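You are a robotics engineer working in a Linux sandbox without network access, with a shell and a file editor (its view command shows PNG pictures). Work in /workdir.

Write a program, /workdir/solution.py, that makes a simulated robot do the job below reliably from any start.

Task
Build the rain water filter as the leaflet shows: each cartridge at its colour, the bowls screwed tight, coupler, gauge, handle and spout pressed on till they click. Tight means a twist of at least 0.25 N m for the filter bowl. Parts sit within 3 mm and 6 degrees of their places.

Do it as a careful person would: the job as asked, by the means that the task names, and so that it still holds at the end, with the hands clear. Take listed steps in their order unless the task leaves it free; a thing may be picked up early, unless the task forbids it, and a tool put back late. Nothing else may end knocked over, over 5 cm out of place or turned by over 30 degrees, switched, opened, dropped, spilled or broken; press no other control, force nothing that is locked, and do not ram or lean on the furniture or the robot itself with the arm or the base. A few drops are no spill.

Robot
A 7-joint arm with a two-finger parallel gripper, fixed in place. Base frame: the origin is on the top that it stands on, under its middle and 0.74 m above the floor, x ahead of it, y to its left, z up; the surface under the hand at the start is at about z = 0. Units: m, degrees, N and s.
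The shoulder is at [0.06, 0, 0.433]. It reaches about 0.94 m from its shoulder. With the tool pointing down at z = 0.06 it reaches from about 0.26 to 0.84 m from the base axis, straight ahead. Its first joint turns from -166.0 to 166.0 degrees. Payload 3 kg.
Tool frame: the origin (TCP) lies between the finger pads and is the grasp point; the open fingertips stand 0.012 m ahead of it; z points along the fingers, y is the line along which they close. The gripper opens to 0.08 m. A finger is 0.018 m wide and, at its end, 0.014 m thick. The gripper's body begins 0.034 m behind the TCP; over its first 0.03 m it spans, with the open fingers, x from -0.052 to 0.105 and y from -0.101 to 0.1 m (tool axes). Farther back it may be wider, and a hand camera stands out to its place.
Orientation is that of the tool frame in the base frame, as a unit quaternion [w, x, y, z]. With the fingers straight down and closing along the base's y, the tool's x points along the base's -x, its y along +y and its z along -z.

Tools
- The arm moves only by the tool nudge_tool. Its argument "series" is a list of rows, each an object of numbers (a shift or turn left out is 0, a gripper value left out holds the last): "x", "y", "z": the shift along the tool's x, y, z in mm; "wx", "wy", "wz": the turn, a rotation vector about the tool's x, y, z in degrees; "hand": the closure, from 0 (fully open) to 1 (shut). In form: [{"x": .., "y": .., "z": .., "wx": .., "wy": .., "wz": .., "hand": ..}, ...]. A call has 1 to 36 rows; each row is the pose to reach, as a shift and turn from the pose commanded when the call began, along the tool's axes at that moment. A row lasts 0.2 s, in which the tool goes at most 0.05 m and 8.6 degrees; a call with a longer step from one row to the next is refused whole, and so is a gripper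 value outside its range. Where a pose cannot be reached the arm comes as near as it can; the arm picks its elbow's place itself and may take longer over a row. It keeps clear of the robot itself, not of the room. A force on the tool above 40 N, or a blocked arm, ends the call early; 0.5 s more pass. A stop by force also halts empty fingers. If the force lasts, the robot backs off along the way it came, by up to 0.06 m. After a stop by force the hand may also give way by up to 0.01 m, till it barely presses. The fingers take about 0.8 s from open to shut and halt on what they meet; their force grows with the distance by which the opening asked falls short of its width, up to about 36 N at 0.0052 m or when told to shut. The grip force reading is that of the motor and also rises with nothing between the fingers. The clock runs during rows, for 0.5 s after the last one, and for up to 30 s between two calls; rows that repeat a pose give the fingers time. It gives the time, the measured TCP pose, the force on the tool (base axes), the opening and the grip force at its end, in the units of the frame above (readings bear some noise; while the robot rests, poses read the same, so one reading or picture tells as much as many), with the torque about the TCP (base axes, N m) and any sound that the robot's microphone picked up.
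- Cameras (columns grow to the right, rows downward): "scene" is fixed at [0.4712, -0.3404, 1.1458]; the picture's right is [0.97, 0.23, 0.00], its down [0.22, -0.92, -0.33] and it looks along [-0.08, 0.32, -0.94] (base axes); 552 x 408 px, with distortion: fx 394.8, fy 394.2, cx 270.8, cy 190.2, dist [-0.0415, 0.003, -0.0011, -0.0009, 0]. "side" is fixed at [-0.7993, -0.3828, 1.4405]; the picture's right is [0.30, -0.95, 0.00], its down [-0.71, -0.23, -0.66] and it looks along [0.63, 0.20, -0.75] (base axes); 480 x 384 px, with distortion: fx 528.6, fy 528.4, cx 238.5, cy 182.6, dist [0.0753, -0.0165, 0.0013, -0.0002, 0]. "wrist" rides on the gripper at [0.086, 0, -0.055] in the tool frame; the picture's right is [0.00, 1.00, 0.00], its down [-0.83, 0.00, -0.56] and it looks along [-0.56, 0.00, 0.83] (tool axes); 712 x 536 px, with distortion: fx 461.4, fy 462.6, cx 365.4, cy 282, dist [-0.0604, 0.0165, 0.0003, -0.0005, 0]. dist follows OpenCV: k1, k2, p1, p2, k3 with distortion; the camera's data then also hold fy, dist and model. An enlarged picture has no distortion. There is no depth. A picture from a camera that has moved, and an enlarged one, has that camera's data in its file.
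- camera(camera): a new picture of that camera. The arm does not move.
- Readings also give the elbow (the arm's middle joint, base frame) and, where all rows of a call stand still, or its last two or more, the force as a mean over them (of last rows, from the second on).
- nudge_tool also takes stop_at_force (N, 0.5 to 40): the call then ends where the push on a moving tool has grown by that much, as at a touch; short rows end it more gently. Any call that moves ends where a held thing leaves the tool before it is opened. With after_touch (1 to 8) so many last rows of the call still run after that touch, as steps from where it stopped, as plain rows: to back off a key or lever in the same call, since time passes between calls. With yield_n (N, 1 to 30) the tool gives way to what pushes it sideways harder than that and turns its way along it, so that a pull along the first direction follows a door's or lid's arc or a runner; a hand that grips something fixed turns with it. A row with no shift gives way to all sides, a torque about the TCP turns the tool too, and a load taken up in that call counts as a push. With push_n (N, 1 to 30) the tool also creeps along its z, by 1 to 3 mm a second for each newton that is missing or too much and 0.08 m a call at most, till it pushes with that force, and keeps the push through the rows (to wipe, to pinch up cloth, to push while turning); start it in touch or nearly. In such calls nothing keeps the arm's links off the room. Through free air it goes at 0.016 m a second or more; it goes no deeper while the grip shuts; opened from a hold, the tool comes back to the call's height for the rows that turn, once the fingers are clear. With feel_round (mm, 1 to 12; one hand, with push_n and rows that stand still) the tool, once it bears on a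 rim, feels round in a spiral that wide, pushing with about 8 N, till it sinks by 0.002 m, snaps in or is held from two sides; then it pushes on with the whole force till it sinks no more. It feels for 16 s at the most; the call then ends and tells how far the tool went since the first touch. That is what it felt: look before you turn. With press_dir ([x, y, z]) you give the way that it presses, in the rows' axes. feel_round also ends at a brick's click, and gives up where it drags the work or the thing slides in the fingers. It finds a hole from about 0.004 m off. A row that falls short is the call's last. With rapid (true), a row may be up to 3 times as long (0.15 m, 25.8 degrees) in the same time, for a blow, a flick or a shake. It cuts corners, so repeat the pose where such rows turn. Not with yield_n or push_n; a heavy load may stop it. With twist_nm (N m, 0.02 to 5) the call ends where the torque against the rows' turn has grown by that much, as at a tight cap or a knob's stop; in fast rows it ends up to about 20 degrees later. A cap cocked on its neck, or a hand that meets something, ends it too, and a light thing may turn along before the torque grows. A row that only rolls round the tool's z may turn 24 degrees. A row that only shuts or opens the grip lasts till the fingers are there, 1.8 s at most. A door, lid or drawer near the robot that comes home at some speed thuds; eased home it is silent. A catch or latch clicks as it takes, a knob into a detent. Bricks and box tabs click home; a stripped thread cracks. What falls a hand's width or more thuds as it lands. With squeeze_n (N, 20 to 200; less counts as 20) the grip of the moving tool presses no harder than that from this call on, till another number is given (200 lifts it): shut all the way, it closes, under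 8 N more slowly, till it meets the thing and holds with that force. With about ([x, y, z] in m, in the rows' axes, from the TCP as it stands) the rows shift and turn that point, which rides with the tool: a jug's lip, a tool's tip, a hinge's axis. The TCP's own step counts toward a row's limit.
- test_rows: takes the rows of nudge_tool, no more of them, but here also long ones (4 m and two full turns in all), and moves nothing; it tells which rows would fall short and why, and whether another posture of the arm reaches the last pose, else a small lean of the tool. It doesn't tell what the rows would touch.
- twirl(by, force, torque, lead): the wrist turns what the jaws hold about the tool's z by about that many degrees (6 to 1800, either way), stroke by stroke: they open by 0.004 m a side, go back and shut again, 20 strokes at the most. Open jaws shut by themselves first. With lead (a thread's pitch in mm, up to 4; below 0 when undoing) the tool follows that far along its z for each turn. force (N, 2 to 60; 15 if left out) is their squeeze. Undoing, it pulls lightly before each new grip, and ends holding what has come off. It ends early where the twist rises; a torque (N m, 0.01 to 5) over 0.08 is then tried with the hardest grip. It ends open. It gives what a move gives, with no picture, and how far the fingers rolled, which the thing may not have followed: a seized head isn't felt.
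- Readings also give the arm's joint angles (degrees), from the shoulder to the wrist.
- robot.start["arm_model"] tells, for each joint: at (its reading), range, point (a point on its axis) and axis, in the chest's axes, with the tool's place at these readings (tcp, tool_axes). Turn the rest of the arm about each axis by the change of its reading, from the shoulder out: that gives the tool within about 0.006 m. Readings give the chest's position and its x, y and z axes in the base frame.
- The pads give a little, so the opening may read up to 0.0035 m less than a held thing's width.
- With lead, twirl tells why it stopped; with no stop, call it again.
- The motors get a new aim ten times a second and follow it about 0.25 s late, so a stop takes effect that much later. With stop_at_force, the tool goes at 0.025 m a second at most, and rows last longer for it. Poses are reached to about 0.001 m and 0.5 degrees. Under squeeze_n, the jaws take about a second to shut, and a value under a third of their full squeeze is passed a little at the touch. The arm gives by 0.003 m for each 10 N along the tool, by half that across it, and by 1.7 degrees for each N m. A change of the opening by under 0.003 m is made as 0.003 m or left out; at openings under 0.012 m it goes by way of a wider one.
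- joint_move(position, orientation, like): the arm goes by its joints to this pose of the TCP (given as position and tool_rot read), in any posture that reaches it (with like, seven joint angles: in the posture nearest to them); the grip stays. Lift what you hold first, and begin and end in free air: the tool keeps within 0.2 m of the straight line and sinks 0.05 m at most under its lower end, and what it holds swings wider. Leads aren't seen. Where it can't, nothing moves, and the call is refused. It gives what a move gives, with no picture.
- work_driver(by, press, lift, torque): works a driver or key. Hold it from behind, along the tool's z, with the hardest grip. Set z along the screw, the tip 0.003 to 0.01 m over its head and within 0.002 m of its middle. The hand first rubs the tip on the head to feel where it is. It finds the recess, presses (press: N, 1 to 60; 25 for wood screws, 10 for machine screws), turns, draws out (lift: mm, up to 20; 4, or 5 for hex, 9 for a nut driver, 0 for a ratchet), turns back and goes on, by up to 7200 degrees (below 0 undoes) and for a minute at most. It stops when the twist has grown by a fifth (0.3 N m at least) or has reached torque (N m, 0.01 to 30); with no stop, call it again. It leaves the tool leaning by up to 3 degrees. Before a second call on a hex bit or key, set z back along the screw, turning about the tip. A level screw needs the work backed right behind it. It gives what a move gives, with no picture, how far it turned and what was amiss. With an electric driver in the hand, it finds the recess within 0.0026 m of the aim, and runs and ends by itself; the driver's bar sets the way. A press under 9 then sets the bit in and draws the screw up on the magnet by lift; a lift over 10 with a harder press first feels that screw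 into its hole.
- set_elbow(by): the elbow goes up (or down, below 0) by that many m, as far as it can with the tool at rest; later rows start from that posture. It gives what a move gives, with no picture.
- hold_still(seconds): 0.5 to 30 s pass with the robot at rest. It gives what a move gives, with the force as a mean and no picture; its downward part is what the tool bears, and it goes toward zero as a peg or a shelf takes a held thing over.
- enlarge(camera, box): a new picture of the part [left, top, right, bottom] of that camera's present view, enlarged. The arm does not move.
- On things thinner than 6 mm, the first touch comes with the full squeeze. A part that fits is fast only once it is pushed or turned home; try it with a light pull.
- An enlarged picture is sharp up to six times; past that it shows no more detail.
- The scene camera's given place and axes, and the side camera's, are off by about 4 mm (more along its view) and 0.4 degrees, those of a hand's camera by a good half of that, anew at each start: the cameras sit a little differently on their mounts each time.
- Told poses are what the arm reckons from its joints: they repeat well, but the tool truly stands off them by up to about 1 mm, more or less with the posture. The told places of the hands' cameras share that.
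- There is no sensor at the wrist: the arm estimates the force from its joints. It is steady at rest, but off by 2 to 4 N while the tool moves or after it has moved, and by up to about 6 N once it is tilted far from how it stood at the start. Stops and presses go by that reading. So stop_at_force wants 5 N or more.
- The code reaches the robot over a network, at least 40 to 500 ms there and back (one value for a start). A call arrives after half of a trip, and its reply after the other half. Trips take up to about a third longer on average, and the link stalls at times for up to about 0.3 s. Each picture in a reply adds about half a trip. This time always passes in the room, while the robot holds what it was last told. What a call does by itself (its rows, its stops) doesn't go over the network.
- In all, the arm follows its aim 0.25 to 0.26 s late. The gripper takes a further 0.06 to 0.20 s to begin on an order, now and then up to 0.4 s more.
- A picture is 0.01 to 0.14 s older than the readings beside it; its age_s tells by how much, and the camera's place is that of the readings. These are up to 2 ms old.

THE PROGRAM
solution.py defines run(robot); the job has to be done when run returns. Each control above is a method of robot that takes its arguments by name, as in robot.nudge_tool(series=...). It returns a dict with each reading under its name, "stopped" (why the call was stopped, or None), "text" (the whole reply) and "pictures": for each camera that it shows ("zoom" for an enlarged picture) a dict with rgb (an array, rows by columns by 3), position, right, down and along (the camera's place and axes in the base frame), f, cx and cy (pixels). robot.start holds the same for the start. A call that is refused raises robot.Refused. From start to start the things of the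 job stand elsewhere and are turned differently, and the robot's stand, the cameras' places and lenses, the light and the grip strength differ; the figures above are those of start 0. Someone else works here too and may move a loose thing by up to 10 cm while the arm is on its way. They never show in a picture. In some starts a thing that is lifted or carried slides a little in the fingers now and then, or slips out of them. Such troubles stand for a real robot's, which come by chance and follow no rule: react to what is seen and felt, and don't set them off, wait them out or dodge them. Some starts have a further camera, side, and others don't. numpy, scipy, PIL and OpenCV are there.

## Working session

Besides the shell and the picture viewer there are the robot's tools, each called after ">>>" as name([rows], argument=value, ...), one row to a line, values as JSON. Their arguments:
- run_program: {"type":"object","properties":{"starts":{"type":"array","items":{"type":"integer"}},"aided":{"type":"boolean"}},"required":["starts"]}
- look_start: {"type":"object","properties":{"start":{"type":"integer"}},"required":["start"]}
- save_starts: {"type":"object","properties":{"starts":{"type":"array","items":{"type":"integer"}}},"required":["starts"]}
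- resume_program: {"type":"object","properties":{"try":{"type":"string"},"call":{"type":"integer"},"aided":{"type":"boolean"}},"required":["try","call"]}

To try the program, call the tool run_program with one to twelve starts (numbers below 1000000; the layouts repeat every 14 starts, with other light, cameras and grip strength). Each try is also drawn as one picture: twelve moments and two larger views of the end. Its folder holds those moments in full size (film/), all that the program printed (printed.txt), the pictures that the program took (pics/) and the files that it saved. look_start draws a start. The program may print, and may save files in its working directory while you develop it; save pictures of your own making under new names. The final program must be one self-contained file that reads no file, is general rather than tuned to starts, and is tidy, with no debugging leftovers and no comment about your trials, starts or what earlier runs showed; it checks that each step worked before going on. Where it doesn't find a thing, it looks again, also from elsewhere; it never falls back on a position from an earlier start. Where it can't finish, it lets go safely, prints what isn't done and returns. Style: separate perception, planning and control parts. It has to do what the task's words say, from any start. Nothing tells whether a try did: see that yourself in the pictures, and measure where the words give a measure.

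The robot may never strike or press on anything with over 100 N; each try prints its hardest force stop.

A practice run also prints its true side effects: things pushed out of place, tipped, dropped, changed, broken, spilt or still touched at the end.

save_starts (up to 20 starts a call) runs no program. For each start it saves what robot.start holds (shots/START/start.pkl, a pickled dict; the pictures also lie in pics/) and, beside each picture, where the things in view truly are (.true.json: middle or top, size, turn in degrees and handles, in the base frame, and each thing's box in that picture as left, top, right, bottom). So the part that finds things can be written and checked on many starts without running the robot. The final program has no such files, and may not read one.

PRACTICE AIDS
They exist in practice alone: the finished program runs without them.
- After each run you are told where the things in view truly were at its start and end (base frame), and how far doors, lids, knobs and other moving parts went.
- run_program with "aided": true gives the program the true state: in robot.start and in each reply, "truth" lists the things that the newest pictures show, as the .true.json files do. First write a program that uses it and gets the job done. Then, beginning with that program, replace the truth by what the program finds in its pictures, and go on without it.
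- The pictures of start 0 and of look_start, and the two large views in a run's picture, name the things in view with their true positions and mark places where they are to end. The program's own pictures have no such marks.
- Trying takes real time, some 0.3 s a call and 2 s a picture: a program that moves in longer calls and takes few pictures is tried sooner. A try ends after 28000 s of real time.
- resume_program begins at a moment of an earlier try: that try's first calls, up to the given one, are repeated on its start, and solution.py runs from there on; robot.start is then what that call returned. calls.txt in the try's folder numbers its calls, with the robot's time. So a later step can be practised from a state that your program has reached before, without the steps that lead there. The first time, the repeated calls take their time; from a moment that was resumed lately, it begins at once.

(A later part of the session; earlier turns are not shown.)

```bash
cd /workdir && cat src/d_view.py src/e_fit.py dev/exp_lib.py dev/mk.sh dev/lib.py
```

```text
# ======================================================================================
# Perception: pictures, and fitting shapes to their edges
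# ======================================================================================

class View:
    """A picture with its camera. The mount corrects the camera's told place."""

    def __init__(self, picture, mount=None):
        self.rgb = np.asarray(picture["rgb"], np.float32)
        axes = np.column_stack([picture["right"], picture["down"], picture["along"]])
        self.told = Pose(picture["position"], Rotation.from_matrix(axes).as_matrix())
        self.pose = self.told if mount is None else self.told @ mount
        self.focal = np.array([picture["f"], picture.get("fy", picture["f"])])
        self.middle = np.array([picture["cx"], picture["cy"]])
        self.dist = np.array(picture.get("dist", np.zeros(5)), float)
        self.size = np.array(self.rgb.shape[1::-1])
        self.screens = []  # (shape, pose) of what is known to stand in the view
        self.tone = np.sqrt(cv2.GaussianBlur(self.rgb, (0, 0), 0.7) / 255 + 0.02)
        self._gradients = {}

    def pixels(self, local):
        """Pixels of points given in the camera's frame."""
        flat = local[..., :2] / np.maximum(local[..., 2:], 1e-3)
        if not self.dist.any():
            return flat * self.focal + self.middle
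        x, y = flat.T
        k1, k2, p1, p2, k3 = self.dist
        r2 = np.minimum(x * x + y * y, 2.0)
        radial = 1 + r2 * (k1 + r2 * (k2 + r2 * k3))
        bent = np.array([x * radial + 2 * p1 * x * y + p2 * (r2 + 2 * x * x),
                         y * radial + 2 * p2 * x * y + p1 * (r2 + 2 * y * y)]).T
        return bent * self.focal + self.middle

    def project(self, points):
        return self.pixels(self.pose.inverse()(points))

    def contains(self, pixels, border=0.0):
        return ((pixels >= border) & (pixels <= self.size - 1 - border)).all(-1)

    def rays(self, pixels):
        matrix = np.array([[self.focal[0], 0, self.middle[0]], [0, self.focal[1], self.middle[1]], [0, 0, 1]])
        flat = cv2.undistortPoints(np.asarray(pixels, float).reshape(-1, 1, 2), matrix, self.dist)[:, 0]
        return np.column_stack([flat, np.ones(len(flat))]) @ self.pose.R.T

    def at_height(self, pixels, z):
        """Where the rays of these pixels meet a level plane."""
        rays = self.rays(pixels)
        return self.pose.p + rays * ((z - self.pose.p[2]) / np.minimum(rays[:, 2:], -1e-3))

    def pixel_size(self, point):
        return np.linalg.norm(point - self.pose.p) / self.focal[0]

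    def screened(self, points, screens=(), skin=0.001):
        hidden = np.zeros(len(points), bool)
        for shape, pose in [*self.screens, *screens]:
            back = pose.inverse()
            hidden |= shape.hides(back(points), back(self.pose.p), skin)
        return hidden

    def visible_edges(self, shape, pose, screens=(), spacing=None):
        """Edge points and their directions, in the shape's frame, that this view shows."""
        eye = pose.inverse()(self.pose.p)
        spacing = spacing or max(5 * self.pixel_size(pose(shape.centre)), min(shape.size / 40, 0.002))
        points, tangents = shape.edges(eye, spacing)
        keep = self.contains(self.project(pose(points)), 4)
        points, tangents = points[keep], tangents[keep]
        keep = ~(shape.hides(points, eye) | self.screened(pose(points), screens))
        return points[keep], tangents[keep]

    def edge_profiles(self, pixels, normals, reach):
        """Edge strength across each edge point, for offsets from -reach to reach pixels."""
        offsets = np.arange(-reach - 1, reach + 2)
        line = pixels[:, None] + offsets[:, None] * normals[:, None]
        tangents = normals[:, None, ::-1] * [1, -1]
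        tone = sum(cv2.remap(self.tone, (line + side * tangents).astype(np.float32), None,
                             cv2.INTER_LINEAR, borderMode=cv2.BORDER_REPLICATE) for side in (-1.5, 0, 1.5)) / 3
        step = tone[:, 2:] - tone[:, :-2]
        grey = step.mean(-1, keepdims=True)
        return np.sqrt(grey[..., 0] ** 2 + 2 * ((step - grey) ** 2).sum(-1))

    def edge_strength(self, pixels, normals, blur):
        """Strength of edges with the given normals within about blur pixels of the pixels (h, n, 2)."""
        blur = max(round(blur * 2) / 2, 0.5)
        if blur not in self._gradients:
            dx, dy = (cv2.Sobel(self.tone, cv2.CV_32F, *order) / 4 for order in ((1, 0), (0, 1)))
            dx, dy = (1.4 * d - 0.85 * d.mean(-1, keepdims=True) for d in (dx, dy))
            tensor = np.dstack([(dx * dx - dy * dy).sum(-1), 2 * (dx * dy).sum(-1)])
            tensor /= np.sqrt(np.linalg.norm(tensor, axis=-1, keepdims=True)) + 0.01
            self._gradients[blur] = cv2.GaussianBlur(tensor, (0, 0), blur) * np.sqrt(max(blur, 1))
        tensor = cv2.remap(self._gradients[blur], pixels.astype(np.float32), None, cv2.INTER_LINEAR)
        nx, ny = normals.T
        return np.maximum(tensor[..., 0] * (nx * nx - ny * ny) + tensor[..., 1] * 2 * nx * ny, 0)


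class Fit:
    """A fitted pose, the share of its edges that the pictures bear out, and its covariance."""

    def __init__(self, pose, support, covariance=None):
        self.pose, self.support, self.covariance = pose, support, covariance


class EdgeFitter:
    """Moves a shape till its edges lie on those of some views.

    The spread is the doubt of the first guess: three shifts along, and three turns about,
    the axes of a frame (by default the base's axes at the shape's origin). Zero holds one fast.
    """

    FAINT = 0.02  # edge strength that counts half

    def __init__(self, views, shape, guess, spread, frame=None, screens=()):
        self.views, self.shape, self.guess, self.screens = views, shape, guess, screens
        self.frame = frame or Pose(guess.p)
        self.spread = np.array(spread, float) * np.repeat([1, np.pi / 180], 3)
        self.free = self.spread > 0

    def pose_at(self, offset):
        rotation = Rotation.from_rotvec(self.frame.R @ offset[3:]).as_matrix()
        return self.guess.turned(rotation, self.frame.p).shifted(self.frame.R @ offset[:3])

    def _edges(self, view, pose, spacing=None):
        """Edge points in space, their pixels, and their normals in the picture."""
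        points, tangents = view.visible_edges(self.shape, pose, self.screens, spacing)
        points, tangents = pose(points), tangents @ pose.R.T
        pixels = view.project(points)
        along = view.project(points + 1e-4 * tangents) - pixels
        keep = np.linalg.norm(along, axis=1) > 0.15e-4 / view.pixel_size(pose.p)
        return points[keep], pixels[keep], unit(along[keep])[:, ::-1] * [1, -1]

    def search(self, tries=1500):
        """The offset, within the spread, at which the most edges are met: a shrinking random search."""
        random = np.random.default_rng(0)
        best, width = np.zeros(6), 1.6 * self.spread
        for blur in (0.0012, 0.0008, 0.0005):
            pose = self.pose_at(best)
            steps = np.vstack([np.zeros(6), random.uniform(-1.3, 1.3, (tries, 6)) * width])
            turns = Rotation.from_rotvec(steps[:, 3:] @ self.frame.R.T).as_matrix()
            pivot = self.frame(best[:3])
            score = np.zeros(len(steps))
            for view in self.views:
                points, _, normals = self._edges(view, pose)
                if len(points) < 8:
                    continue
                some = random.permutation(len(points))[:250]
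                moved = (np.einsum("hij,nj->hni", turns, points[some] - pivot) + pivot
                         + (steps[:, :3] @ self.frame.R.T)[:, None])
                strength = view.edge_strength(view.project(moved), normals[some], blur / view.pixel_size(pose.p))
                score += (strength / (strength + self.FAINT)).mean(1) / len(self.views)
            score -= 0.006 * (((best + steps)[:, self.free] / self.spread[self.free]) ** 2).sum(1)
            best, width = best + steps[score.argmax()], width * 0.33
        return best

    def _measure(self, view, offset, window):
        """Jacobian, distance to the nearest edge and its strength, for each edge point (metres)."""
        pose = self.pose_at(offset)
        points, pixels, normals = self._edges(view, pose)
        if len(points) == 0:
            return np.zeros((0, 6)), np.zeros(0), np.zeros(0), window
        scale = view.pixel_size(pose(self.shape.centre))
        sigma = max(window / scale, 0.8)
        reach = int(2.5 * sigma) + 2
        profile = view.edge_profiles(pixels, normals, reach)
        middle = profile[:, 1:-1]
        peak = (middle >= profile[:, :-2]) & (middle > profile[:, 2:])
        merit = peak * middle / (middle + 3 * self.FAINT) * np.exp(-0.5 * (np.arange(1 - reach, reach) / sigma) ** 2)
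        rows, pick = np.arange(len(points)), merit.argmax(1) + 1
        before, top, after = (profile[rows, pick + k] for k in (-1, 0, 1))
        miss = pick - reach + np.clip(0.5 * (after - before) / np.maximum(2 * top - before - after, 1e-6), -0.5, 0.5)
        slope = np.column_stack([((view.project(points + 1e-4 * way) - pixels) * normals).sum(1) / 1e-4
                                 for way in np.eye(3)])
        jacobian = np.hstack([slope @ self.frame.R, np.cross(points - self.frame(offset[:3]), slope) @ self.frame.R])
        strength = (merit.max(1) > 0) * top ** 2 / (top ** 2 + self.FAINT ** 2)
        return jacobian * scale, miss * scale, strength, sigma * scale

    def refine(self, offset, windows=(0.0008, 0.0005, 0.0003, 0.0002)):
        offset = np.array(offset, float)
        prior = np.diag(1 / self.spread[self.free] ** 2)
        support, information = 0.0, prior
        for window in windows:
            measured = [self._measure(view, offset, window) for view in self.views]
            count = sum(len(miss) for _, miss, _, _ in measured)
            if count < 12:
                return Fit(self.pose_at(offset), 0.0)
            step = np.zeros(self.free.sum())
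            for _ in range(4):
                information, pull, support = prior.copy(), -prior @ offset[self.free], 0.0
                for jacobian, miss, strength, sigma in measured:
                    jacobian = jacobian[:, self.free]
                    trust = strength * np.exp(-0.5 * ((miss - jacobian @ step) / sigma) ** 2)
                    support += trust.sum() / count
                    weight = trust * min(1.0, 60 / max(len(miss), 1)) / (0.6 * sigma) ** 2
                    information += jacobian.T @ (jacobian * weight[:, None])
                    pull += jacobian.T @ (miss * weight)
                step = np.linalg.solve(information, pull)
            offset[self.free] += step
        covariance = np.zeros((6, 6))
        covariance[np.ix_(self.free, self.free)] = np.linalg.inv(information)
        return Fit(self.pose_at(offset), support, covariance)

    def run(self, tries=1500):
        """The better of a fit from the guess and one from a search about it."""
        fits = [self.refine(np.zeros(6))] + ([self.refine(self.search(tries))] if tries else [])
        return max(fits, key=lambda fit: fit.support)
import pickle
DOWN=np.diag([-1.,1,-1])
def down(p,yaw): return Pose(p,turn(Z,yaw)@DOWN)   # yaw 0: closing along base y, camera toward -x
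class D:
    def __init__(s,robot):
        s.robot=robot; s.log=[]; s.r=robot.start
        st=robot.start
        s.arm=Arm({'arm_model':{'point':[[.06,0,0]],'range':[[-164,164],[-99,99],[-164,164],[6,174],[-164,164],[-33,179],[-209,119]]},'chest position':[0,0,.433]})
        s.mount=Pose([-0.0018,-0.00024,-0.00088],Rotation.from_rotvec([.051,-.122,-.054],degrees=True).as_matrix())
    @property
    def pose(s): return Pose.of_reading(s.r)
    def say(s,tag):
        r=s.r; ex={k:v for k,v in r.items() if k not in('text','time_s','position','tool_rot','ft_force','torque','finger_gap','grip_force','joint angles','elbow','chest position','chest axes','pictures','truth',"joints allow a turn about the tool's z of") and v is not None}
        print(tag,r['position'],'F',r['ft_force'],'T',r['torque'][2],'gap',r['finger_gap'],r['grip_force'],ex or '')
    def go(s,P):
        Q=s.arm.postures(P); c=np.abs(Q[:,2])+0.5*np.abs(Q[:,4])+5*np.maximum(0,20-s.arm.margin(Q))
        s.r=s.robot.joint_move(position=P.p.tolist(),orientation=P.quaternion(),like=Q[c.argmin()].tolist())
    def to(s,P,step=0.04,**kw):
        d,a=s.pose.gap_to(P); n=max(1,int(np.ceil(max(d/step,a/8)))); rel=s.pose.inverse()@P; rows=[]
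        for i in range(1,n+1):
            p=rel.p*1000*i/n; w=rotation_vector(rel.R)*i/n
            rows.append(dict(zip(('x','y','z','wx','wy','wz'),map(float,[*p,*w]))))
        s.r=s.robot.nudge_tool(series=rows,**kw)
    def dz(s,mm,n=1,**kw): s.r=s.robot.nudge_tool(series=[{'z':mm*(i+1)/n} for i in range(n)],**kw)
    def gap(s,mm,**kw): s.r=s.robot.nudge_tool(series=[{'hand':1-mm/80}],**kw)
    def zoom(s,name,box=(150,230,580,536)):
        r=s.robot.enlarge(camera='wrist',box=list(box)) if box else s.robot.camera(camera='wrist')
        p=list(r['pictures'].values())[0]; s.log.append((name,p,s.r)); v=View(p,s.mount); v.screens=[(fingers(s.r['finger_gap']),s.pose)]; return v
    def save(s): pickle.dump(s.log,open('log.pkl','wb'))
M=Pose([0.3786,0.0744,0],turn(Z,45))
#!/bin/bash
# builds an experiment: library + stdin
cd /workdir; cat src/[a-e]_*.py dev/exp_lib.py - > solution.py
import pickle,glob,time,json,sys
for _f in sorted(glob.glob('/workdir/src/*.py'))+['/workdir/dev/ortho.py','/workdir/dev/bundle.py']: exec(compile(open(_f).read(),_f,'exec'))
np.set_printoptions(suppress=True,linewidth=200,precision=4)
```

```bash
cd /workdir && sed -n '/^M=Pose/,$p' solution.py; cat runs/009_start4/printed.txt | head -60; ls runs/009_start4 shots/4/pics; python3 -c "
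import json
t=json.load(open('shots/4/pics/000_scene.true.json'))
print(json.dumps(t)[:5000])
"
```

```text
M=Pose([0.3786,0.0744,0],turn(Z,45))
def run(robot):
    d=D(robot); B=(60,130,660,536)
    def pick(tag,p,yaw,open_,shut=0,**kw):
        d.gap(open_); d.go(down(np.array([p[0],p[1],max(p[2]+.1,.2)]),yaw)); d.to(down(np.add(p,[0,0,.03]),yaw)); d.zoom(tag+'_pre',B); d.to(down(p,yaw),stop_at_force=8); d.say(tag+' at')
        d.gap(shut,**kw); d.say(' shut'); d.zoom(tag+'_shut',B); d.dz(-150,5); d.zoom(tag+'_up',B); d.say(' up')
    def over(tag,p,yaw,h):
        d.go(down(np.array([p[0],p[1],max(p[2]+h+.05,.2)]),yaw)); d.to(down(np.add(p,[0,0,h]),yaw),step=.02); d.to(down(np.add(p,[0,0,h]),yaw)); d.say(tag+' over'); d.zoom(tag+'_over',B)
    def leave(tag,g):
        d.zoom(tag+'_in',B); d.gap(g); d.dz(-60,2); d.zoom(tag+'_done',B); d.dz(-80,2)
    b=M([0,0,0])
    pick('seal',[.445,-.0225,.0265],0,70,57.5); over('seal',b+[0,0,.054],0,.035); d.dz(35,stop_at_force=6); d.say(' in'); leave('seal',68)
    pick('cart',[.628,.212,.075],76,60); over('cart',b+[0,0,.133],30,.028); d.dz(32,stop_at_force=8); d.say(' in'); d.dz(4,stop_at_force=15); d.say(' press'); leave('cart',55)
    pick('plug',[.3218,-.1646,.0275],90,30); over('plug',b+[0,0,.1655],30,.018); d.dz(22,stop_at_force=8); d.say(' in'); d.dz(6,stop_at_force=15); d.say(' press'); leave('plug',30)
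    pick('bowl',[.657,.328,.112],30,80); over('bowl',b+[0,0,.17],30,.125); d.dz(110,5); d.say(' low'); d.zoom('bowl_low',B); d.dz(30,stop_at_force=8); d.say(' in'); d.zoom('bowl_in',B)
    d.save()
    for i in range(3):
        d.r=robot.twirl(by=720,force=30,torque=0.4,lead=3); print(d.r['text']); d.zoom('bowl_tw%d'%i,B)
    d.dz(-60,2); d.zoom('bowl_done',B)
    d.save()
seal at [0.4448, -0.0225, 0.0269] F [1.2, 0.3, 1.4] T 0.14 gap 0.07 0.1 
 shut [0.4448, -0.0225, 0.027] F [1.1, 0.3, 1.4] T 0.13 gap 0.0587 1.2 {'mean force': [1.22, 0.28, 1.41]}
 up [0.444, -0.0221, 0.1773] F [1.4, 0.9, -0.1] T 0.06 gap 0.0565 0.1 
seal over [0.3791, 0.0745, 0.0888] F [0.1, 0.5, 0.6] T 0.11 gap 0.0565 0.1 
 in [0.3783, 0.0741, 0.0535] F [1.1, 0.5, 1.0] T 0.18 gap 0.0565 0.0 
cart at [0.6279, 0.2124, 0.0747] F [1.3, -0.5, 2.0] T 0.08 gap 0.0596 0.0 
 shut [0.6278, 0.2127, 0.0749] F [1.1, -0.7, 2.4] T 0.11 gap 0.0378 34.8 {'mean force': [1.13, -0.57, 2.29]}
 up [0.6269, 0.2121, 0.2254] F [1.2, 0.9, -1.0] T 0.06 gap 0.0378 34.7 
cart over [0.3783, 0.0747, 0.1609] F [0.7, 0.0, 0.8] T 0.16 gap 0.0378 35.4 
 in [0.3788, 0.0747, 0.1326] F [0.4, 1.6, 1.3] T 0.05 gap 0.0378 35.2 {'stopped': "stopped in row 1: the force on the tool changed by as much as was asked; the commanded pose now lies on the row's line, as far along as the tool got", 'stopped in row 1': "the force on the tool changed by as much as was asked; the commanded pose now lies on the row's line, as far along as the tool got"}
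 press [0.3787, 0.0747, 0.1326] F [-2.5, 1.1, 12.0] T 0.03 gap 0.0378 35.0 
plug at [0.322, -0.1648, 0.027] F [1.3, 0.9, 1.8] T 0.18 gap 0.0299 0.2 
 shut [0.3219, -0.1648, 0.027] F [0.6, 0.3, 1.6] T 0.15 gap 0.0128 34.8 {'mean force': [0.5, 0.43, 1.3]}
 up [0.3219, -0.1654, 0.1773] F [1.0, 0.7, -1.5] T 0.13 gap 0.0128 34.7 
plug over [0.3792, 0.0739, 0.1834] F [0.2, 0.6, 0.9] T 0.07 gap 0.0128 35.0 
 in [0.3799, 0.0747, 0.1704] F [-0.2, 0.8, 3.5] T 0.01 gap 0.0128 35.0 {'stopped': "stopped in row 1: the force on the tool changed by as much as was asked; the commanded pose now lies on the row's line, as far along as the tool got", 'stopped in row 1': "the force on the tool changed by as much as was asked; the commanded pose now lies on the row's line, as far along as the tool got"}
 press [0.3793, 0.0741, 0.1695] F [-2.1, 0.0, 16.2] T -0.01 gap 0.0128 34.9 
bowl at [0.6559, 0.3271, 0.1107] F [1.5, 0.8, 1.2] T 0.19 gap 0.0799 0.0 
 shut [0.6561, 0.327, 0.1109] F [1.5, 0.8, 1.5] T 0.2 gap 0.0583 35.1 {'mean force': [1.5, 0.74, 1.34]}
 up [0.6565, 0.3278, 0.2611] F [1.1, -0.4, -0.5] T 0.03 gap 0.0583 34.6 
bowl over [0.3784, 0.0742, 0.2947] F [0.6, 0.1, 0.7] T 0.13 gap 0.0583 34.7 
 low [0.3786, 0.0744, 0.1852] F [0.6, 1.0, -0.4] T 0.16 gap 0.0583 34.8 
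 in [0.378, 0.074, 0.1631] F [0.3, 0.7, 1.6] T 0.12 gap 0.0583 34.6 {'stopped': "stopped in row 1: the force on the tool changed by as much as was asked; the commanded pose now lies on the row's line, as far along as the tool got", 'stopped in row 1': "the force on the tool changed by as much as was asked; the commanded pose now lies on the row's line, as far along as the tool got"}
time_s: 135.5
position: [0.3782, 0.0741, 0.1569]
tool_rot: [-0.002, -0.248, 0.969, -0.004]
ft_force: [1.6, -0.2, 0.0]
mean force: [1.47, -0.11, 0.0]
torque: [0.01, 0.19, 0.02]
finger_gap: 0.0739
grip_force: 0.0
joint angles: [19.3, 6.5, -5.5, 167.6, 1.2, 6.0, -16.0]
elbow: [0.1729, 0.0308, 0.738]
chest position: [0.0001, 0.0, 0.433]
chest axes: [[1.0, 0.0, 0.0], [0.0, 1.0, 0.0], [0.0, 0.0, 1.0]]
fingers rolled: 720.0
strokes: 6
time_s: 160.9
position: [0.3785, 0.0745, 0.1561]
tool_rot: [-0.003, -0.185, 0.983, 0.0]
ft_force: [0.9, 1.3, 0.0]
mean force: [0.96, 1.3, 0.12]
torque: [-0.18, 0.08, 0.03]
finger_gap: 0.0733
grip_force: 0.1
joint angles: [17.8, 6.8, -3.6, 167.4, 3.5, 6.2, -10.6]
elbow: [0.1749, 0.0311, 0.7368]
chest position: [0.0001, 0.0, 0.433]
chest axes: [[1.0, 0.0, 0.0], [0.0, 1.0, 0.0], [0.0, 0.0, 1.0]]
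fingers rolled: 164.0
strokes: 4
stopped: the twist at the wrist rose to the torque asked for
time_s: 174.0
position: [0.3798, 0.0747, 0.1561]
tool_rot: [-0.002, -0.116, 0.993, 0.0]
ft_force: [0.4, 0.5, 1.2]
mean force: [0.39, 0.61, 1.3]
torque: [-0.05, 0.12, 0.08]
finger_gap: 0.0733
grip_force: 0.1
runs/009_start4:
calls.txt
film
film.png
log.pkl
pics
printed.txt
solution.py

shots/4/pics:
000_scene.json
000_scene.png
000_scene.true.json
000_side.json
000_side.png
000_side.true.json
000_wrist.json
000_wrist.png
000_wrist.true.json
{"time_s": 0.0, "things": [{"name": "bowl seal", "centre": [0.512, 0.045, 0.018], "size": [0.06, 0.06, 0.004], "yaw": -135.0, "tilt": 0, "foot_top_z": [0.016, 0.021], "box": [289, 234, 312, 258]}, {"name": "mesh cartridge", "centre": [0.575, 0.121, 0.045], "size": [0.038, 0.038, 0.09], "yaw": -112.0, "tilt": 0, "foot_top_z": [0.0, 0.09], "box": [327, 215, 347, 238]}, {"name": "cartridge plug", "centre": [0.322, -0.165, 0.014], "size": [0.035, 0.035, 0.028], "yaw": 64.0, "tilt": 0, "foot_top_z": [0.0, 0.028], "box": [191, 285, 205, 299]}, {"name": "bowl seal", "centre": [0.445, -0.023, 0.018], "size": [0.06, 0.06, 0.004], "yaw": -135.0, "tilt": 0, "foot_top_z": [0.016, 0.021], "box": [255, 248, 278, 272]}, {"name": "sediment cartridge", "centre": [0.628, 0.212, 0.045], "size": [0.038, 0.038, 0.09], "yaw": -161.0, "tilt": 0, "foot_top_z": [0.0, 0.09], "box": [358, 191, 380, 215]}, {"name": "cartridge plug", "centre": [0.239, 0.068, 0.014], "size": [0.035, 0.035, 0.028], "yaw": -138.0, "tilt": 0, "foot_top_z": [0.0, 0.028], "box": [202, 191, 216, 204]}, {"name": "bowl seal", "centre": [0.378, -0.09, 0.018], "size": [0.06, 0.06, 0.004], "yaw": -135.0, "tilt": 0, "foot_top_z": [0.016, 0.021], "box": [219, 261, 243, 286]}, {"name": "carbon cartridge",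 "centre": [0.479, 0.328, 0.045], "size": [0.038, 0.038, 0.09], "yaw": 58.0, "tilt": 0, "foot_top_z": [0.0, 0.09], "box": [322, 131, 341, 157]}, {"name": "cartridge plug", "centre": [0.181, 0.027, 0.014], "size": [0.035, 0.035, 0.028], "yaw": 85.0, "tilt": 0, "foot_top_z": [0.0, 0.028], "box": [177, 196, 190, 210]}, {"name": "inlet strainer", "centre": [0.451, -0.133, 0.014], "size": [0.02, 0.02, 0.028], "yaw": 86.0, "tilt": 0, "foot_top_z": [0.0, 0.028], "box": [247, 297, 255, 306]}, {"name": "filter bowl", "centre": [0.586, 0.452, 0.029], "size": [0.058, 0.058, 0.13], "yaw": -118.0, "tilt": 90, "foot_top_z": [0.0, 0.058], "box": [359, 101, 407, 143]}, {"name": "filter bowl", "centre": [0.657, 0.328, 0.065], "size": [0.058, 0.058, 0.13], "yaw": -110.0, "tilt": 0, "foot_top_z": [0.0, 0.13], "box": [379, 148, 414, 185]}, {"name": "filter bowl", "centre": [0.771, 0.4, 0.029], "size": [0.058, 0.058, 0.13], "yaw": 101.0, "tilt": 90, "foot_top_z": [0.0, 0.058], "box": [426, 139, 454, 191]}, {"name": "hose coupler", "centre": [0.245, -0.241, 0.062], "size": [0.032, 0.032, 0.073], "yaw": -140.0, "tilt": 0, "foot_top_z": [0.025, 0.098], "box": [145, 300, 162, 314]}, {"name": "pressure gauge", "centre": [0.157, -0.234, 0.028], "size": [0.04, 0.04, 0.038], "yaw": -140.0, "tilt": 0, "foot_top_z": [0.009, 0.047], "box": [115, 281, 133, 298]}, {"name": "tap handle", "centre": [0.11, -0.274, 0.041], "size": [0.046, 0.016, 0.032], "yaw": -140.0, "tilt": 0, "foot_top_z": [0.025, 0.057], "box": [88, 292, 108, 301]}]}
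```

>>> look_start(start=4)

```text
time_s: 0.0
position: [0.4313, 0.2222, 0.3696]
tool_rot: [0.0, 0.0, 1.0, 0.0]
ft_force: [0.0, 0.0, 0.0]
torque: [0.0, 0.0, 0.0]
finger_gap: 0.0801
grip_force: 0.0
joint angles: [28.8, -15.1, 2.1, 145.0, 0.7, 50.1, 30.4]
elbow: [0.0562, 0.0011, 0.7601]
chest position: [0.0001, 0.0, 0.433]
chest axes: [[1.0, 0.0002, 0.0], [-0.0002, 1.0, 0.0], [0.0, 0.0, 1.0]]
pictures: runs/010_start4/pics/000_scene.png, runs/010_start4/pics/000_wrist.png, runs/010_start4/pics/000_side.png
```

View /workdir/runs/010_start4/pics/000_scene.png

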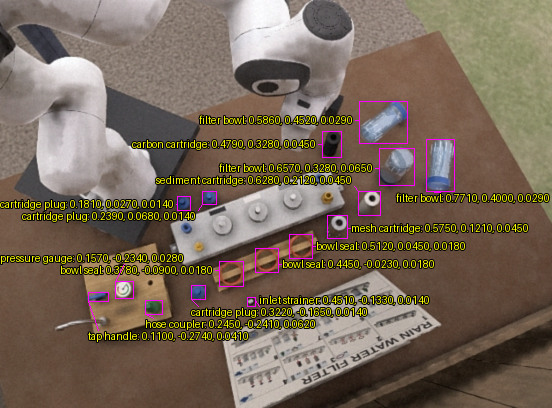

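View /workdir/runs/009_start4/film.png

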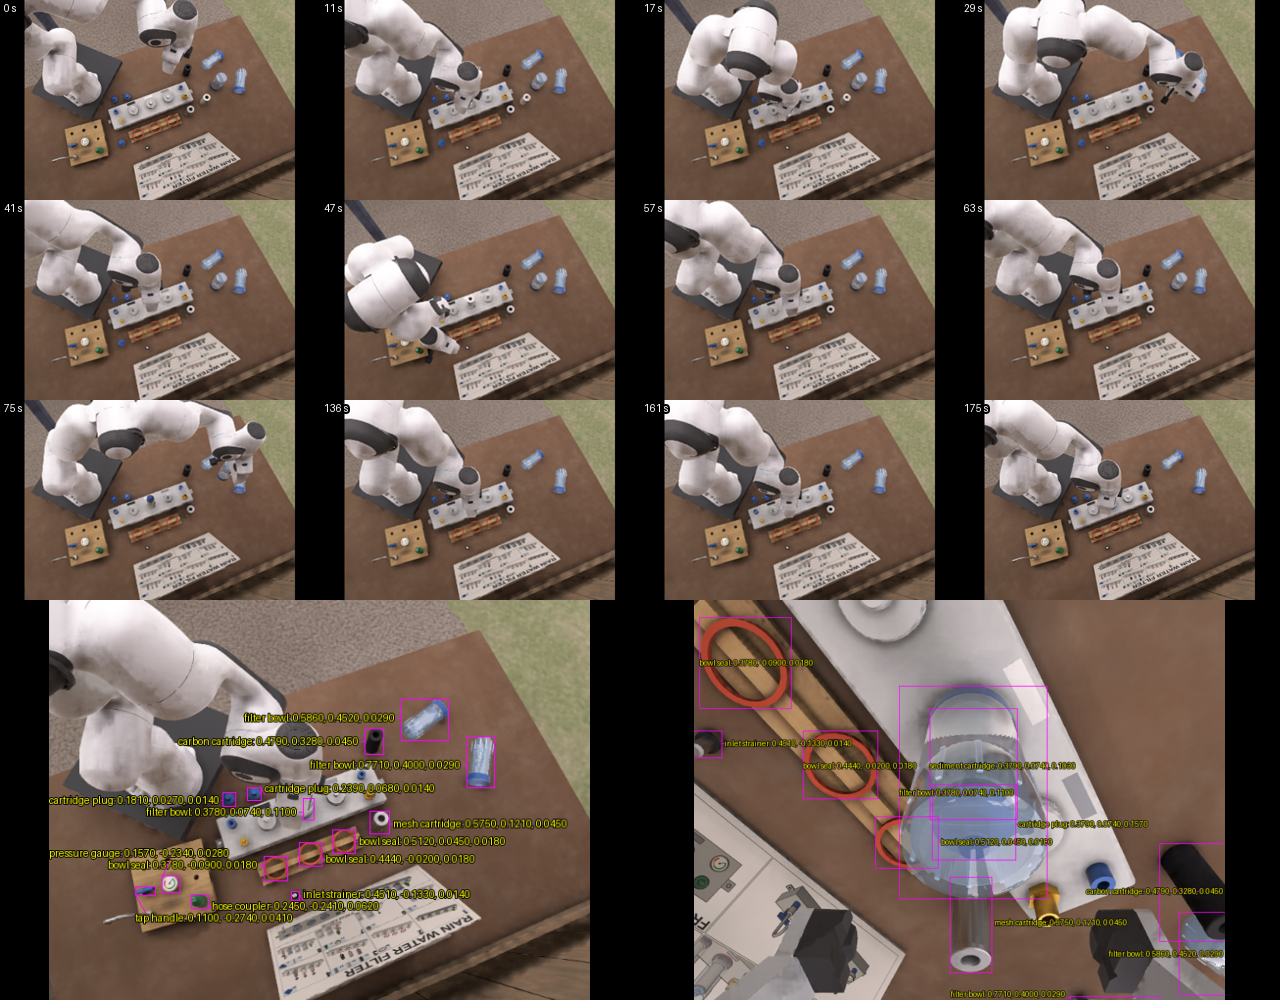

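```bash
cd /workdir && cat dev/lm.py dev/ortho.py dev/bundle.py dev/t4.py; python3 -c "
import json,glob
for f in sorted(glob.glob('shots/4/pics/*.true.json')):
  t=json.load(open(f)); print(f, t.keys())
  for x in t['things']: 
    if x['name'] not in ('bowl seal','cartridge plug','filter bowl') and 'cartridge' not in x['name']: print('  ',x)
  for k in t:
    if k!='things': print(k,t[k])
"
```

```text
import sys,pickle,cv2,numpy as np
# lm.py log out cols scale names...
L=pickle.load(open(sys.argv[1],'rb')); out,cols,sc=sys.argv[2],int(sys.argv[3]),float(sys.argv[4])
D={e[0]:e[1] for e in L}
I=[]
for n in sys.argv[5:]:
    im=D[n]['rgb'][::-1,::-1,::-1].copy(); im=cv2.resize(im,None,fx=sc,fy=sc,interpolation=cv2.INTER_AREA)
    cv2.putText(im,n,(3,14),0,0.5,(0,255,255),1); I.append(im)
h=max(i.shape[0] for i in I); w=max(i.shape[1] for i in I)
rows=(len(I)+cols-1)//cols
M=np.zeros((rows*h,cols*w,3),np.uint8)
for k,i in enumerate(I): M[k//cols*h:k//cols*h+i.shape[0],k%cols*w:k%cols*w+i.shape[1]]=i
cv2.imwrite(out,M)
def ortho(view,pose,ext,res,grid=10):
    """picture of the plane z=0 of pose; ext=(x0,x1,y0,y1) mm; x right, y up"""
    xs=np.arange(ext[0],ext[1],res); ys=np.arange(ext[3],ext[2],-res)
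    gx,gy=np.meshgrid(xs,ys); P=pose(np.stack([gx,gy,0*gx],-1).reshape(-1,3)/1000)
    uv=view.project(P).reshape(gx.shape+(2,)).astype(np.float32)
    im=cv2.remap(view.rgb,uv[...,0],uv[...,1],cv2.INTER_LINEAR)[:,:,::-1].astype(np.uint8).copy()
    ov=im.copy()
    for x in range(int(np.ceil(ext[0]/grid))*grid,int(ext[1]),grid):
        u=int(round((x-ext[0])/res)); cv2.line(ov,(u,0),(u,len(ys)),(0,255,255),1); cv2.putText(im,str(x),(u+1,len(ys)-3),0,0.35,(0,255,255),1); cv2.putText(ov,str(x),(u+1,len(ys)-3),0,0.35,(0,255,255),1)
    for y in range(int(np.ceil(ext[2]/grid))*grid,int(ext[3]),grid):
        v=int(round((ext[3]-y)/res)); cv2.line(ov,(0,v),(len(xs),v),(0,255,255),1); cv2.putText(im,str(y),(1,v-2),0,0.35,(0,255,255),1); cv2.putText(ov,str(y),(1,v-2),0,0.35,(0,255,255),1)
    return cv2.addWeighted(im,0.7,ov,0.3,0)
def side(view,xy,ext,res,grid=5):
    p=np.array([xy[0],xy[1],0.]); n=view.pose.p-p; n[2]=0; n=unit(n)
    return ortho(view,Pose(p,np.column_stack([np.cross(Z,n),Z,n])),ext,res,grid)
def mont(I,cols,out='/tmp/m.png'):
    rows=[I[i:i+cols] for i in range(0,len(I),cols)]
    H=[max(i.shape[0] for i in r) for r in rows]; W=max(sum(i.shape[1]+3 for i in r) for r in rows)
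    M=np.zeros((sum(H)+3*len(H),W,3),np.uint8); y=0
    for r,h in zip(rows,H):
        x=0
        for i in r: M[y:y+i.shape[0],x:x+i.shape[1]]=i; x+=i.shape[1]+3
        y+=h+3
    cv2.imwrite(out,M)
def overlay(view,items,scale=1,flip=True,occ=()):
    im=cv2.resize(view.rgb[:,:,::-1].astype(np.uint8),None,fx=scale,fy=scale,interpolation=cv2.INTER_CUBIC if scale>1 else cv2.INTER_AREA)
    for sh,pose in items:
        E=view.visible_edges(sh,pose,occ)
        if len(E[0])==0: continue
        for u in view.project(pose(E[0])):
            cv2.circle(im,(int(round(((u[0]+.5)*scale-.5)*16)),int(round(((u[1]+.5)*scale-.5)*16))),12,(0,255,0),-1,cv2.LINE_AA,4)
    return im[::-1,::-1].copy() if flip else im
def bundle(groups,builder,p0,pose,psig=2.0,pose_sig=(.003,.003,0,0,0,1),view_sig=(.0004,.03),mount=None,mount_sig=(.002,.25),windows=(.001,.0007,.0005,.0003,.0002,.00015,.00015),verbose=True):
    """groups: lists of views sharing one camera pose. Fits shape params (mm), object pose, per-group camera offset, mount."""
    names=list(p0); x=np.array([p0[k] for k in names],float); n=len(x); G=len(groups)
    op=np.zeros(6); mo=np.zeros(6) if mount is None else np.concatenate([mount.p,np.radians(rotation_vector(mount.R))]); mo0=mo.copy(); vo=np.zeros((G,6))
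    P6=lambda v:Pose(v[:3],Rotation.from_rotvec(v[3:]).as_matrix())
    sig=np.concatenate([np.full(n,psig),np.maximum(np.array(pose_sig)*np.repeat([1,np.pi/180],3),1e-7),np.repeat([mount_sig[0],np.radians(mount_sig[1])],3),np.tile(np.repeat([view_sig[0],np.radians(view_sig[1])],3),G)])
    x0=x.copy()
    for w in windows:
        sh=builder(**dict(zip(names,x))); shs=[builder(**dict(zip(names,x+1e-5*np.eye(n)[k]))) for k in range(n)]
        T=Pose(pose.p+op[:3],P6(op).R@pose.R)
        H=np.diag(1/sig**2); b=-np.concatenate([x-x0,op,mo-mo0,vo.ravel()])/sig**2; sup=[]
        for gi,g in enumerate(groups):
          for v in g:
            v.pose=v.told@P6(mo)@P6(vo[gi]); eye=T.inverse()(v.pose.p); sc=v.pixel_size(T(sh.centre)); sp=max(4*sc,0.00071)*1.00137
            pts,tan=sh.edges(eye,sp); W=T(pts); px=v.project(W)
            al=v.project(W+1e-4*tan@T.R.T)-px
            k=v.contains(px,6)&(np.linalg.norm(al,axis=1)>0.15e-4/sc); k[k]=~(sh.hides(pts[k],eye)|v.screened(W[k]))
            if k.sum()<5: continue
            W,px=W[k],px[k]; nr=unit(al[k])[:,::-1]*[1,-1]
            s=max(w/sc,0.8); R=int(2.5*s)+2; pr=v.edge_profiles(px,nr,R); m=pr[:,1:-1]
            me=((m>=pr[:,:-2])&(m>pr[:,2:]))*m/(m+.06)*np.exp(-.5*(np.arange(1-R,R)/s)**2); ro=np.arange(len(W)); pk=me.argmax(1)+1
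            a,t,c=(pr[ro,pk+j] for j in(-1,0,1)); miss=pk-R+np.clip(.5*(c-a)/np.maximum(2*t-a-c,1e-6),-.5,.5)
            g3=np.column_stack([((v.project(W+1e-4*e)-px)*nr).sum(1)/1e-4 for e in np.eye(3)])
            J=np.zeros((len(W),len(sig)))
            for j,s2 in enumerate(shs):
                p2=s2.edges(eye,sp)[0]
                if len(p2)==len(pts): J[:,j]=(((p2-pts)[k]@T.R.T)*g3).sum(1)/1e-5
            J[:,n:n+3]=g3; J[:,n+3:n+6]=np.cross(W-T.p,g3)
            Jc=-np.hstack([g3@v.pose.R,np.cross(W-v.pose.p,g3)@v.pose.R]); J[:,n+6:n+12]=Jc; J[:,n+12+6*gi:n+18+6*gi]=Jc
            tr=(me.max(1)>0)*t**2/(t**2+.02**2)*np.exp(-.5*(miss/s/1.3)**2); sup.append(tr.mean()); wt=tr/(2*s)**2
            H+=J.T@(J*wt[:,None]); b+=J.T@(miss*wt)
        d=np.linalg.solve(H,b); x+=d[:n]; op+=d[n:n+6]; mo+=d[n+6:n+12]; vo+=d[n+12:].reshape(G,6)
    sd=np.sqrt(np.diag(np.linalg.inv(H)))
    if verbose:
        print(' '.join(f'{k}={a:.2f}({e:.2f})' for k,a,e in zip(names,x,sd)))
        print(' support',np.round(np.mean(sup),2),'mount',mo[:3]*1000,np.degrees(mo[3:]),'view rms',vo[:,:3].std(0)*1000,np.degrees(vo[:,3:].std(0)),'pose',T.p,rotation_vector(T.R))
    return builder(**dict(zip(names,x))),Pose(pose.p+op[:3],P6(op).R@pose.R),P6(mo)
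def groups_of(logs,keys=None):
    G={}
    for li,f in enumerate(logs):
        for n,p,r in pickle.load(open(f,'rb')):
            if keys and not any(n.startswith(k) for k in keys): continue
            v=View(p); v.name=n; v.screens=[(fingers(r['finger_gap']),Pose.of_reading(r))]; G.setdefault((li,n.split('_')[0]),[]).append(v)
    return list(G.values())
exec(open('dev/lib.py').read())
logs=['runs/005_start4/log.pkl','runs/007_start4/log.pkl']
a=pickle.load(open('/tmp/cal4.pkl','rb')); M=Pose(a[0],a[1]); mo=Pose(a[2],a[3])
V={v.name:v for g in groups_of(logs) for v in g}
for v in V.values(): v.pose=v.told@mo
off={'q':0,'r':715,'s':1430}
def px(n,u,v): return np.array([711-(u-off[n]),535-(v-229)])
def tri(obs):
    A=0;b=0
    for n,(u,v) in obs.items():
        w=V[n]; d=unit(w.rays(px(n,u,v))[0]); P=np.eye(3)-np.outer(d,d); A=A+P; b=b+P@w.pose.p
    return np.linalg.solve(A,b)
C=[tri(o) for o in [dict(q=(10,393),r=(930,278),s=(1514,515)),dict(q=(551,379),r=(1232,415),s=(1828,293)),dict(q=(477,591),r=(1098,678),s=(1902,494)),dict(q=(137,600),r=(881,484),s=(1728,764))]]
C+=[V['r'].at_height(px('r',1192,568),0.003)[0],V['s'].at_height(px('s',1588,657),0.003)[0]]
mid=(C[2]+C[3])/2; mid[2]=0; F=Pose(mid,axes_about(Z,C[3]-C[2]))
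print(F.inverse()(np.array(C))*1000, M.inverse()(mid), bearing(F.R[:,0]))
R=Pose([.445,-.0225,0],turn(Z,45))
pr=Pose([.1495,-.3215,0],np.column_stack([heading(-140),Z,np.cross(heading(-140),Z)]))
I=[ortho(V['k'],R@Pose([0,0,.007]),(-160,20,-45,45),0.3,10),ortho(V['l'],R@Pose([-.14,0,0],np.column_stack([-Y,Z,-X])),(-45,45,-10,30),0.2,5),ortho(V['G_spout'],pr,(-20,90,100,175),0.25,10),ortho(V['h_spout'],pr,(-20,90,100,175),0.25,10),
 ortho(V['G'],Pose([0,-.135,0],np.column_stack([X,Z,-Y])),(-260,220,-20,300),0.8,20),ortho(V['L'],Pose([0.146,0,0],np.column_stack([Y,Z,X])),(-160,240,-20,200),0.8,20)]
mont(I,4)
shots/4/pics/000_scene.true.json dict_keys(['time_s', 'things'])
   {'name': 'inlet strainer', 'centre': [0.451, -0.133, 0.014], 'size': [0.02, 0.02, 0.028], 'yaw': 86.0, 'tilt': 0, 'foot_top_z': [0.0, 0.028], 'box': [247, 297, 255, 306]}
   {'name': 'hose coupler', 'centre': [0.245, -0.241, 0.062], 'size': [0.032, 0.032, 0.073], 'yaw': -140.0, 'tilt': 0, 'foot_top_z': [0.025, 0.098], 'box': [145, 300, 162, 314]}
   {'name': 'pressure gauge', 'centre': [0.157, -0.234, 0.028], 'size': [0.04, 0.04, 0.038], 'yaw': -140.0, 'tilt': 0, 'foot_top_z': [0.009, 0.047], 'box': [115, 281, 133, 298]}
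   {'name': 'tap handle', 'centre': [0.11, -0.274, 0.041], 'size': [0.046, 0.016, 0.032], 'yaw': -140.0, 'tilt': 0, 'foot_top_z': [0.025, 0.057], 'box': [88, 292, 108, 301]}
time_s 0.0
shots/4/pics/000_side.true.json dict_keys(['time_s', 'things'])
   {'name': 'inlet strainer', 'centre': [0.451, -0.133, 0.014], 'size': [0.02, 0.02, 0.028], 'yaw': 86.0, 'tilt': 0, 'foot_top_z': [0.0, 0.028], 'box': [223, 125, 229, 133]}
   {'name': 'hose coupler', 'centre': [0.245, -0.241, 0.062], 'size': [0.032, 0.032, 0.073], 'yaw': -140.0, 'tilt': 0, 'foot_top_z': [0.025, 0.098], 'box': [281, 78, 289, 101]}
   {'name': 'pressure gauge', 'centre': [0.157, -0.234, 0.028], 'size': [0.04, 0.04, 0.038], 'yaw': -140.0, 'tilt': 0, 'foot_top_z': [0.009, 0.047], 'box': [304, 86, 316, 98]}
   {'name': 'tap handle', 'centre': [0.11, -0.274, 0.041], 'size': [0.046, 0.016, 0.032], 'yaw': -140.0, 'tilt': 0, 'foot_top_z': [0.025, 0.057], 'box': [315, 76, 326, 89]}
time_s 0.0
shots/4/pics/000_wrist.true.json dict_keys(['time_s', 'things'])
   {'name': 'inlet strainer', 'centre': [0.451, -0.133, 0.014], 'size': [0.02, 0.02, 0.028], 'yaw': 86.0, 'tilt': 0, 'foot_top_z': [0.0, 0.028]}
   {'name': 'hose coupler', 'centre': [0.245, -0.241, 0.062], 'size': [0.032, 0.032, 0.073], 'yaw': -140.0, 'tilt': 0, 'foot_top_z': [0.025, 0.098]}
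   {'name': 'pressure gauge', 'centre': [0.157, -0.234, 0.028], 'size': [0.04, 0.04, 0.038], 'yaw': -140.0, 'tilt': 0, 'foot_top_z': [0.009, 0.047]}
   {'name': 'tap handle', 'centre': [0.11, -0.274, 0.041], 'size': [0.046, 0.016, 0.032], 'yaw': -140.0, 'tilt': 0, 'foot_top_z': [0.025, 0.057]}
time_s 0.0
```

```bash
cd /workdir && python3 dev/lm.py runs/009_start4/log.pkl /tmp/m.png 3 0.7 seal_pre seal_shut seal_up plug_over plug_in plug_done; python3 -c "
import pickle
for r in ('008','009'):
  L=pickle.load(open('runs/%s_start4/log.pkl'%r,'rb')); print([e[0] for e in L])
"; cat runs/008_start4/printed.txt | cut -c1-200| head -40; sed -n '/^M=Pose/,$p' runs/008_start4/solution.py
```

```text
['open', 'g58', 'up58', 'g56', 'up56', 'g53', 'up53', 'g48', 'up48', 'wall', 'wallup']
['seal_pre', 'seal_shut', 'seal_up', 'seal_over', 'seal_in', 'seal_done', 'cart_pre', 'cart_shut', 'cart_up', 'cart_over', 'cart_in', 'cart_done', 'plug_pre', 'plug_shut', 'plug_up', 'plug_over', 'plug_in', 'plug_done', 'bowl_pre', 'bowl_shut', 'bowl_up', 'bowl_over', 'bowl_low', 'bowl_in', 'bowl_tw0', 'bowl_tw1', 'bowl_tw2', 'bowl_done']
at [0.4458, -0.0215, 0.0275] F [1.3, -1.2, 6.5] T 0.15 gap 0.0799 0.0 
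gap58 [0.4457, -0.022, 0.0274] F [1.1, 0.7, 0.1] T 0.08 gap 0.0581 0.8 {'mean force': [1.11, 0.62, 0.23]}
 lifted [0.4449, -0.0219, 0.0568] F [1.3, 0.2, 0.4] T 0.04 gap 0.0581 0.3 
gap56 [0.4444, -0.0221, 0.0329] F [0.7, 0.4, 1.4] T 0.0 gap 0.0559 0.1 {'mean force': [0.7, 0.45, 1.19], 'stops so far': '1, the hardest at 96 N'}
 lifted [0.4449, -0.0219, 0.0625] F [1.0, 0.1, -0.6] T -0.02 gap 0.0559 0.1 {'stops so far': '1, the hardest at 96 N'}
gap53 [0.4448, -0.0222, 0.0326] F [0.4, 0.4, 0.6] T 0.1 gap 0.0528 0.1 {'mean force': [0.35, 0.31, 0.61], 'stops so far': '1, the hardest at 96 N'}
 lifted [0.4448, -0.0215, 0.0622] F [0.4, 0.3, -0.9] T -0.02 gap 0.0528 0.1 {'stops so far': '1, the hardest at 96 N'}
gap48 [0.4446, -0.0221, 0.0322] F [0.9, 1.9, 0.6] T 0.16 gap 0.048 0.0 {'mean force': [0.99, 1.85, 0.57], 'stops so far': '1, the hardest at 96 N'}
 lifted [0.4449, -0.0221, 0.0624] F [0.6, -0.4, -1.4] T -0.01 gap 0.048 0.0 {'stops so far': '1, the hardest at 96 N'}
wall [0.4833, 0.068, 0.0463] F [10.7, -10.4, -5.5] T -0.06 gap 0.0139 0.1 {'stopped': 'stopped in row 2: the force on the tool passed its limit at 198 N (the readings are from after the stop); the com
shut [0.4787, 0.072, 0.0478] F [0.6, 0.6, 0.4] T 0.15 gap 0.0 27.5 {'mean force': [4.45, -3.01, -1.72], 'stops so far': '2, the hardest at 198 N'}
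up [0.4829, 0.0701, 0.0976] F [2.1, 1.9, 0.1] T -0.02 gap 0.0 27.1 {'stops so far': '2, the hardest at 198 N'}
M=Pose([0.3786,0.0744,0],turn(Z,45))
def run(robot):
    d=D(robot); B=(60,200,660,536)
    S=[np.array(p) for p in ([.378,-.0898,0],[.445,-.0225,0],[.512,.0447,0])]
    d.go(down(S[1]+[0,0,.12],45)); d.to(down(S[1]+[0,0,.0265],45)); d.say('at'); d.zoom('open',B)
    for g in (58,56,53,48):
        d.gap(g); d.say('gap%d'%g); d.zoom('g%d'%g,B); d.dz(-30); d.say(' lifted'); d.zoom('up%d'%g,B); d.dz(30); d.gap(70)
    d.dz(-80,2)
    w=heading(135)*0.0274
    d.to(down(S[2]+w+[0,0,.1],45)); d.gap(16); d.to(down(S[2]+w+[0,0,.0265],45)); d.say('wall'); d.gap(0,squeeze_n=20); d.say('shut'); d.zoom('wall',B); d.dz(-50); d.zoom('wallup',B); d.say('up')
    d.save()
```

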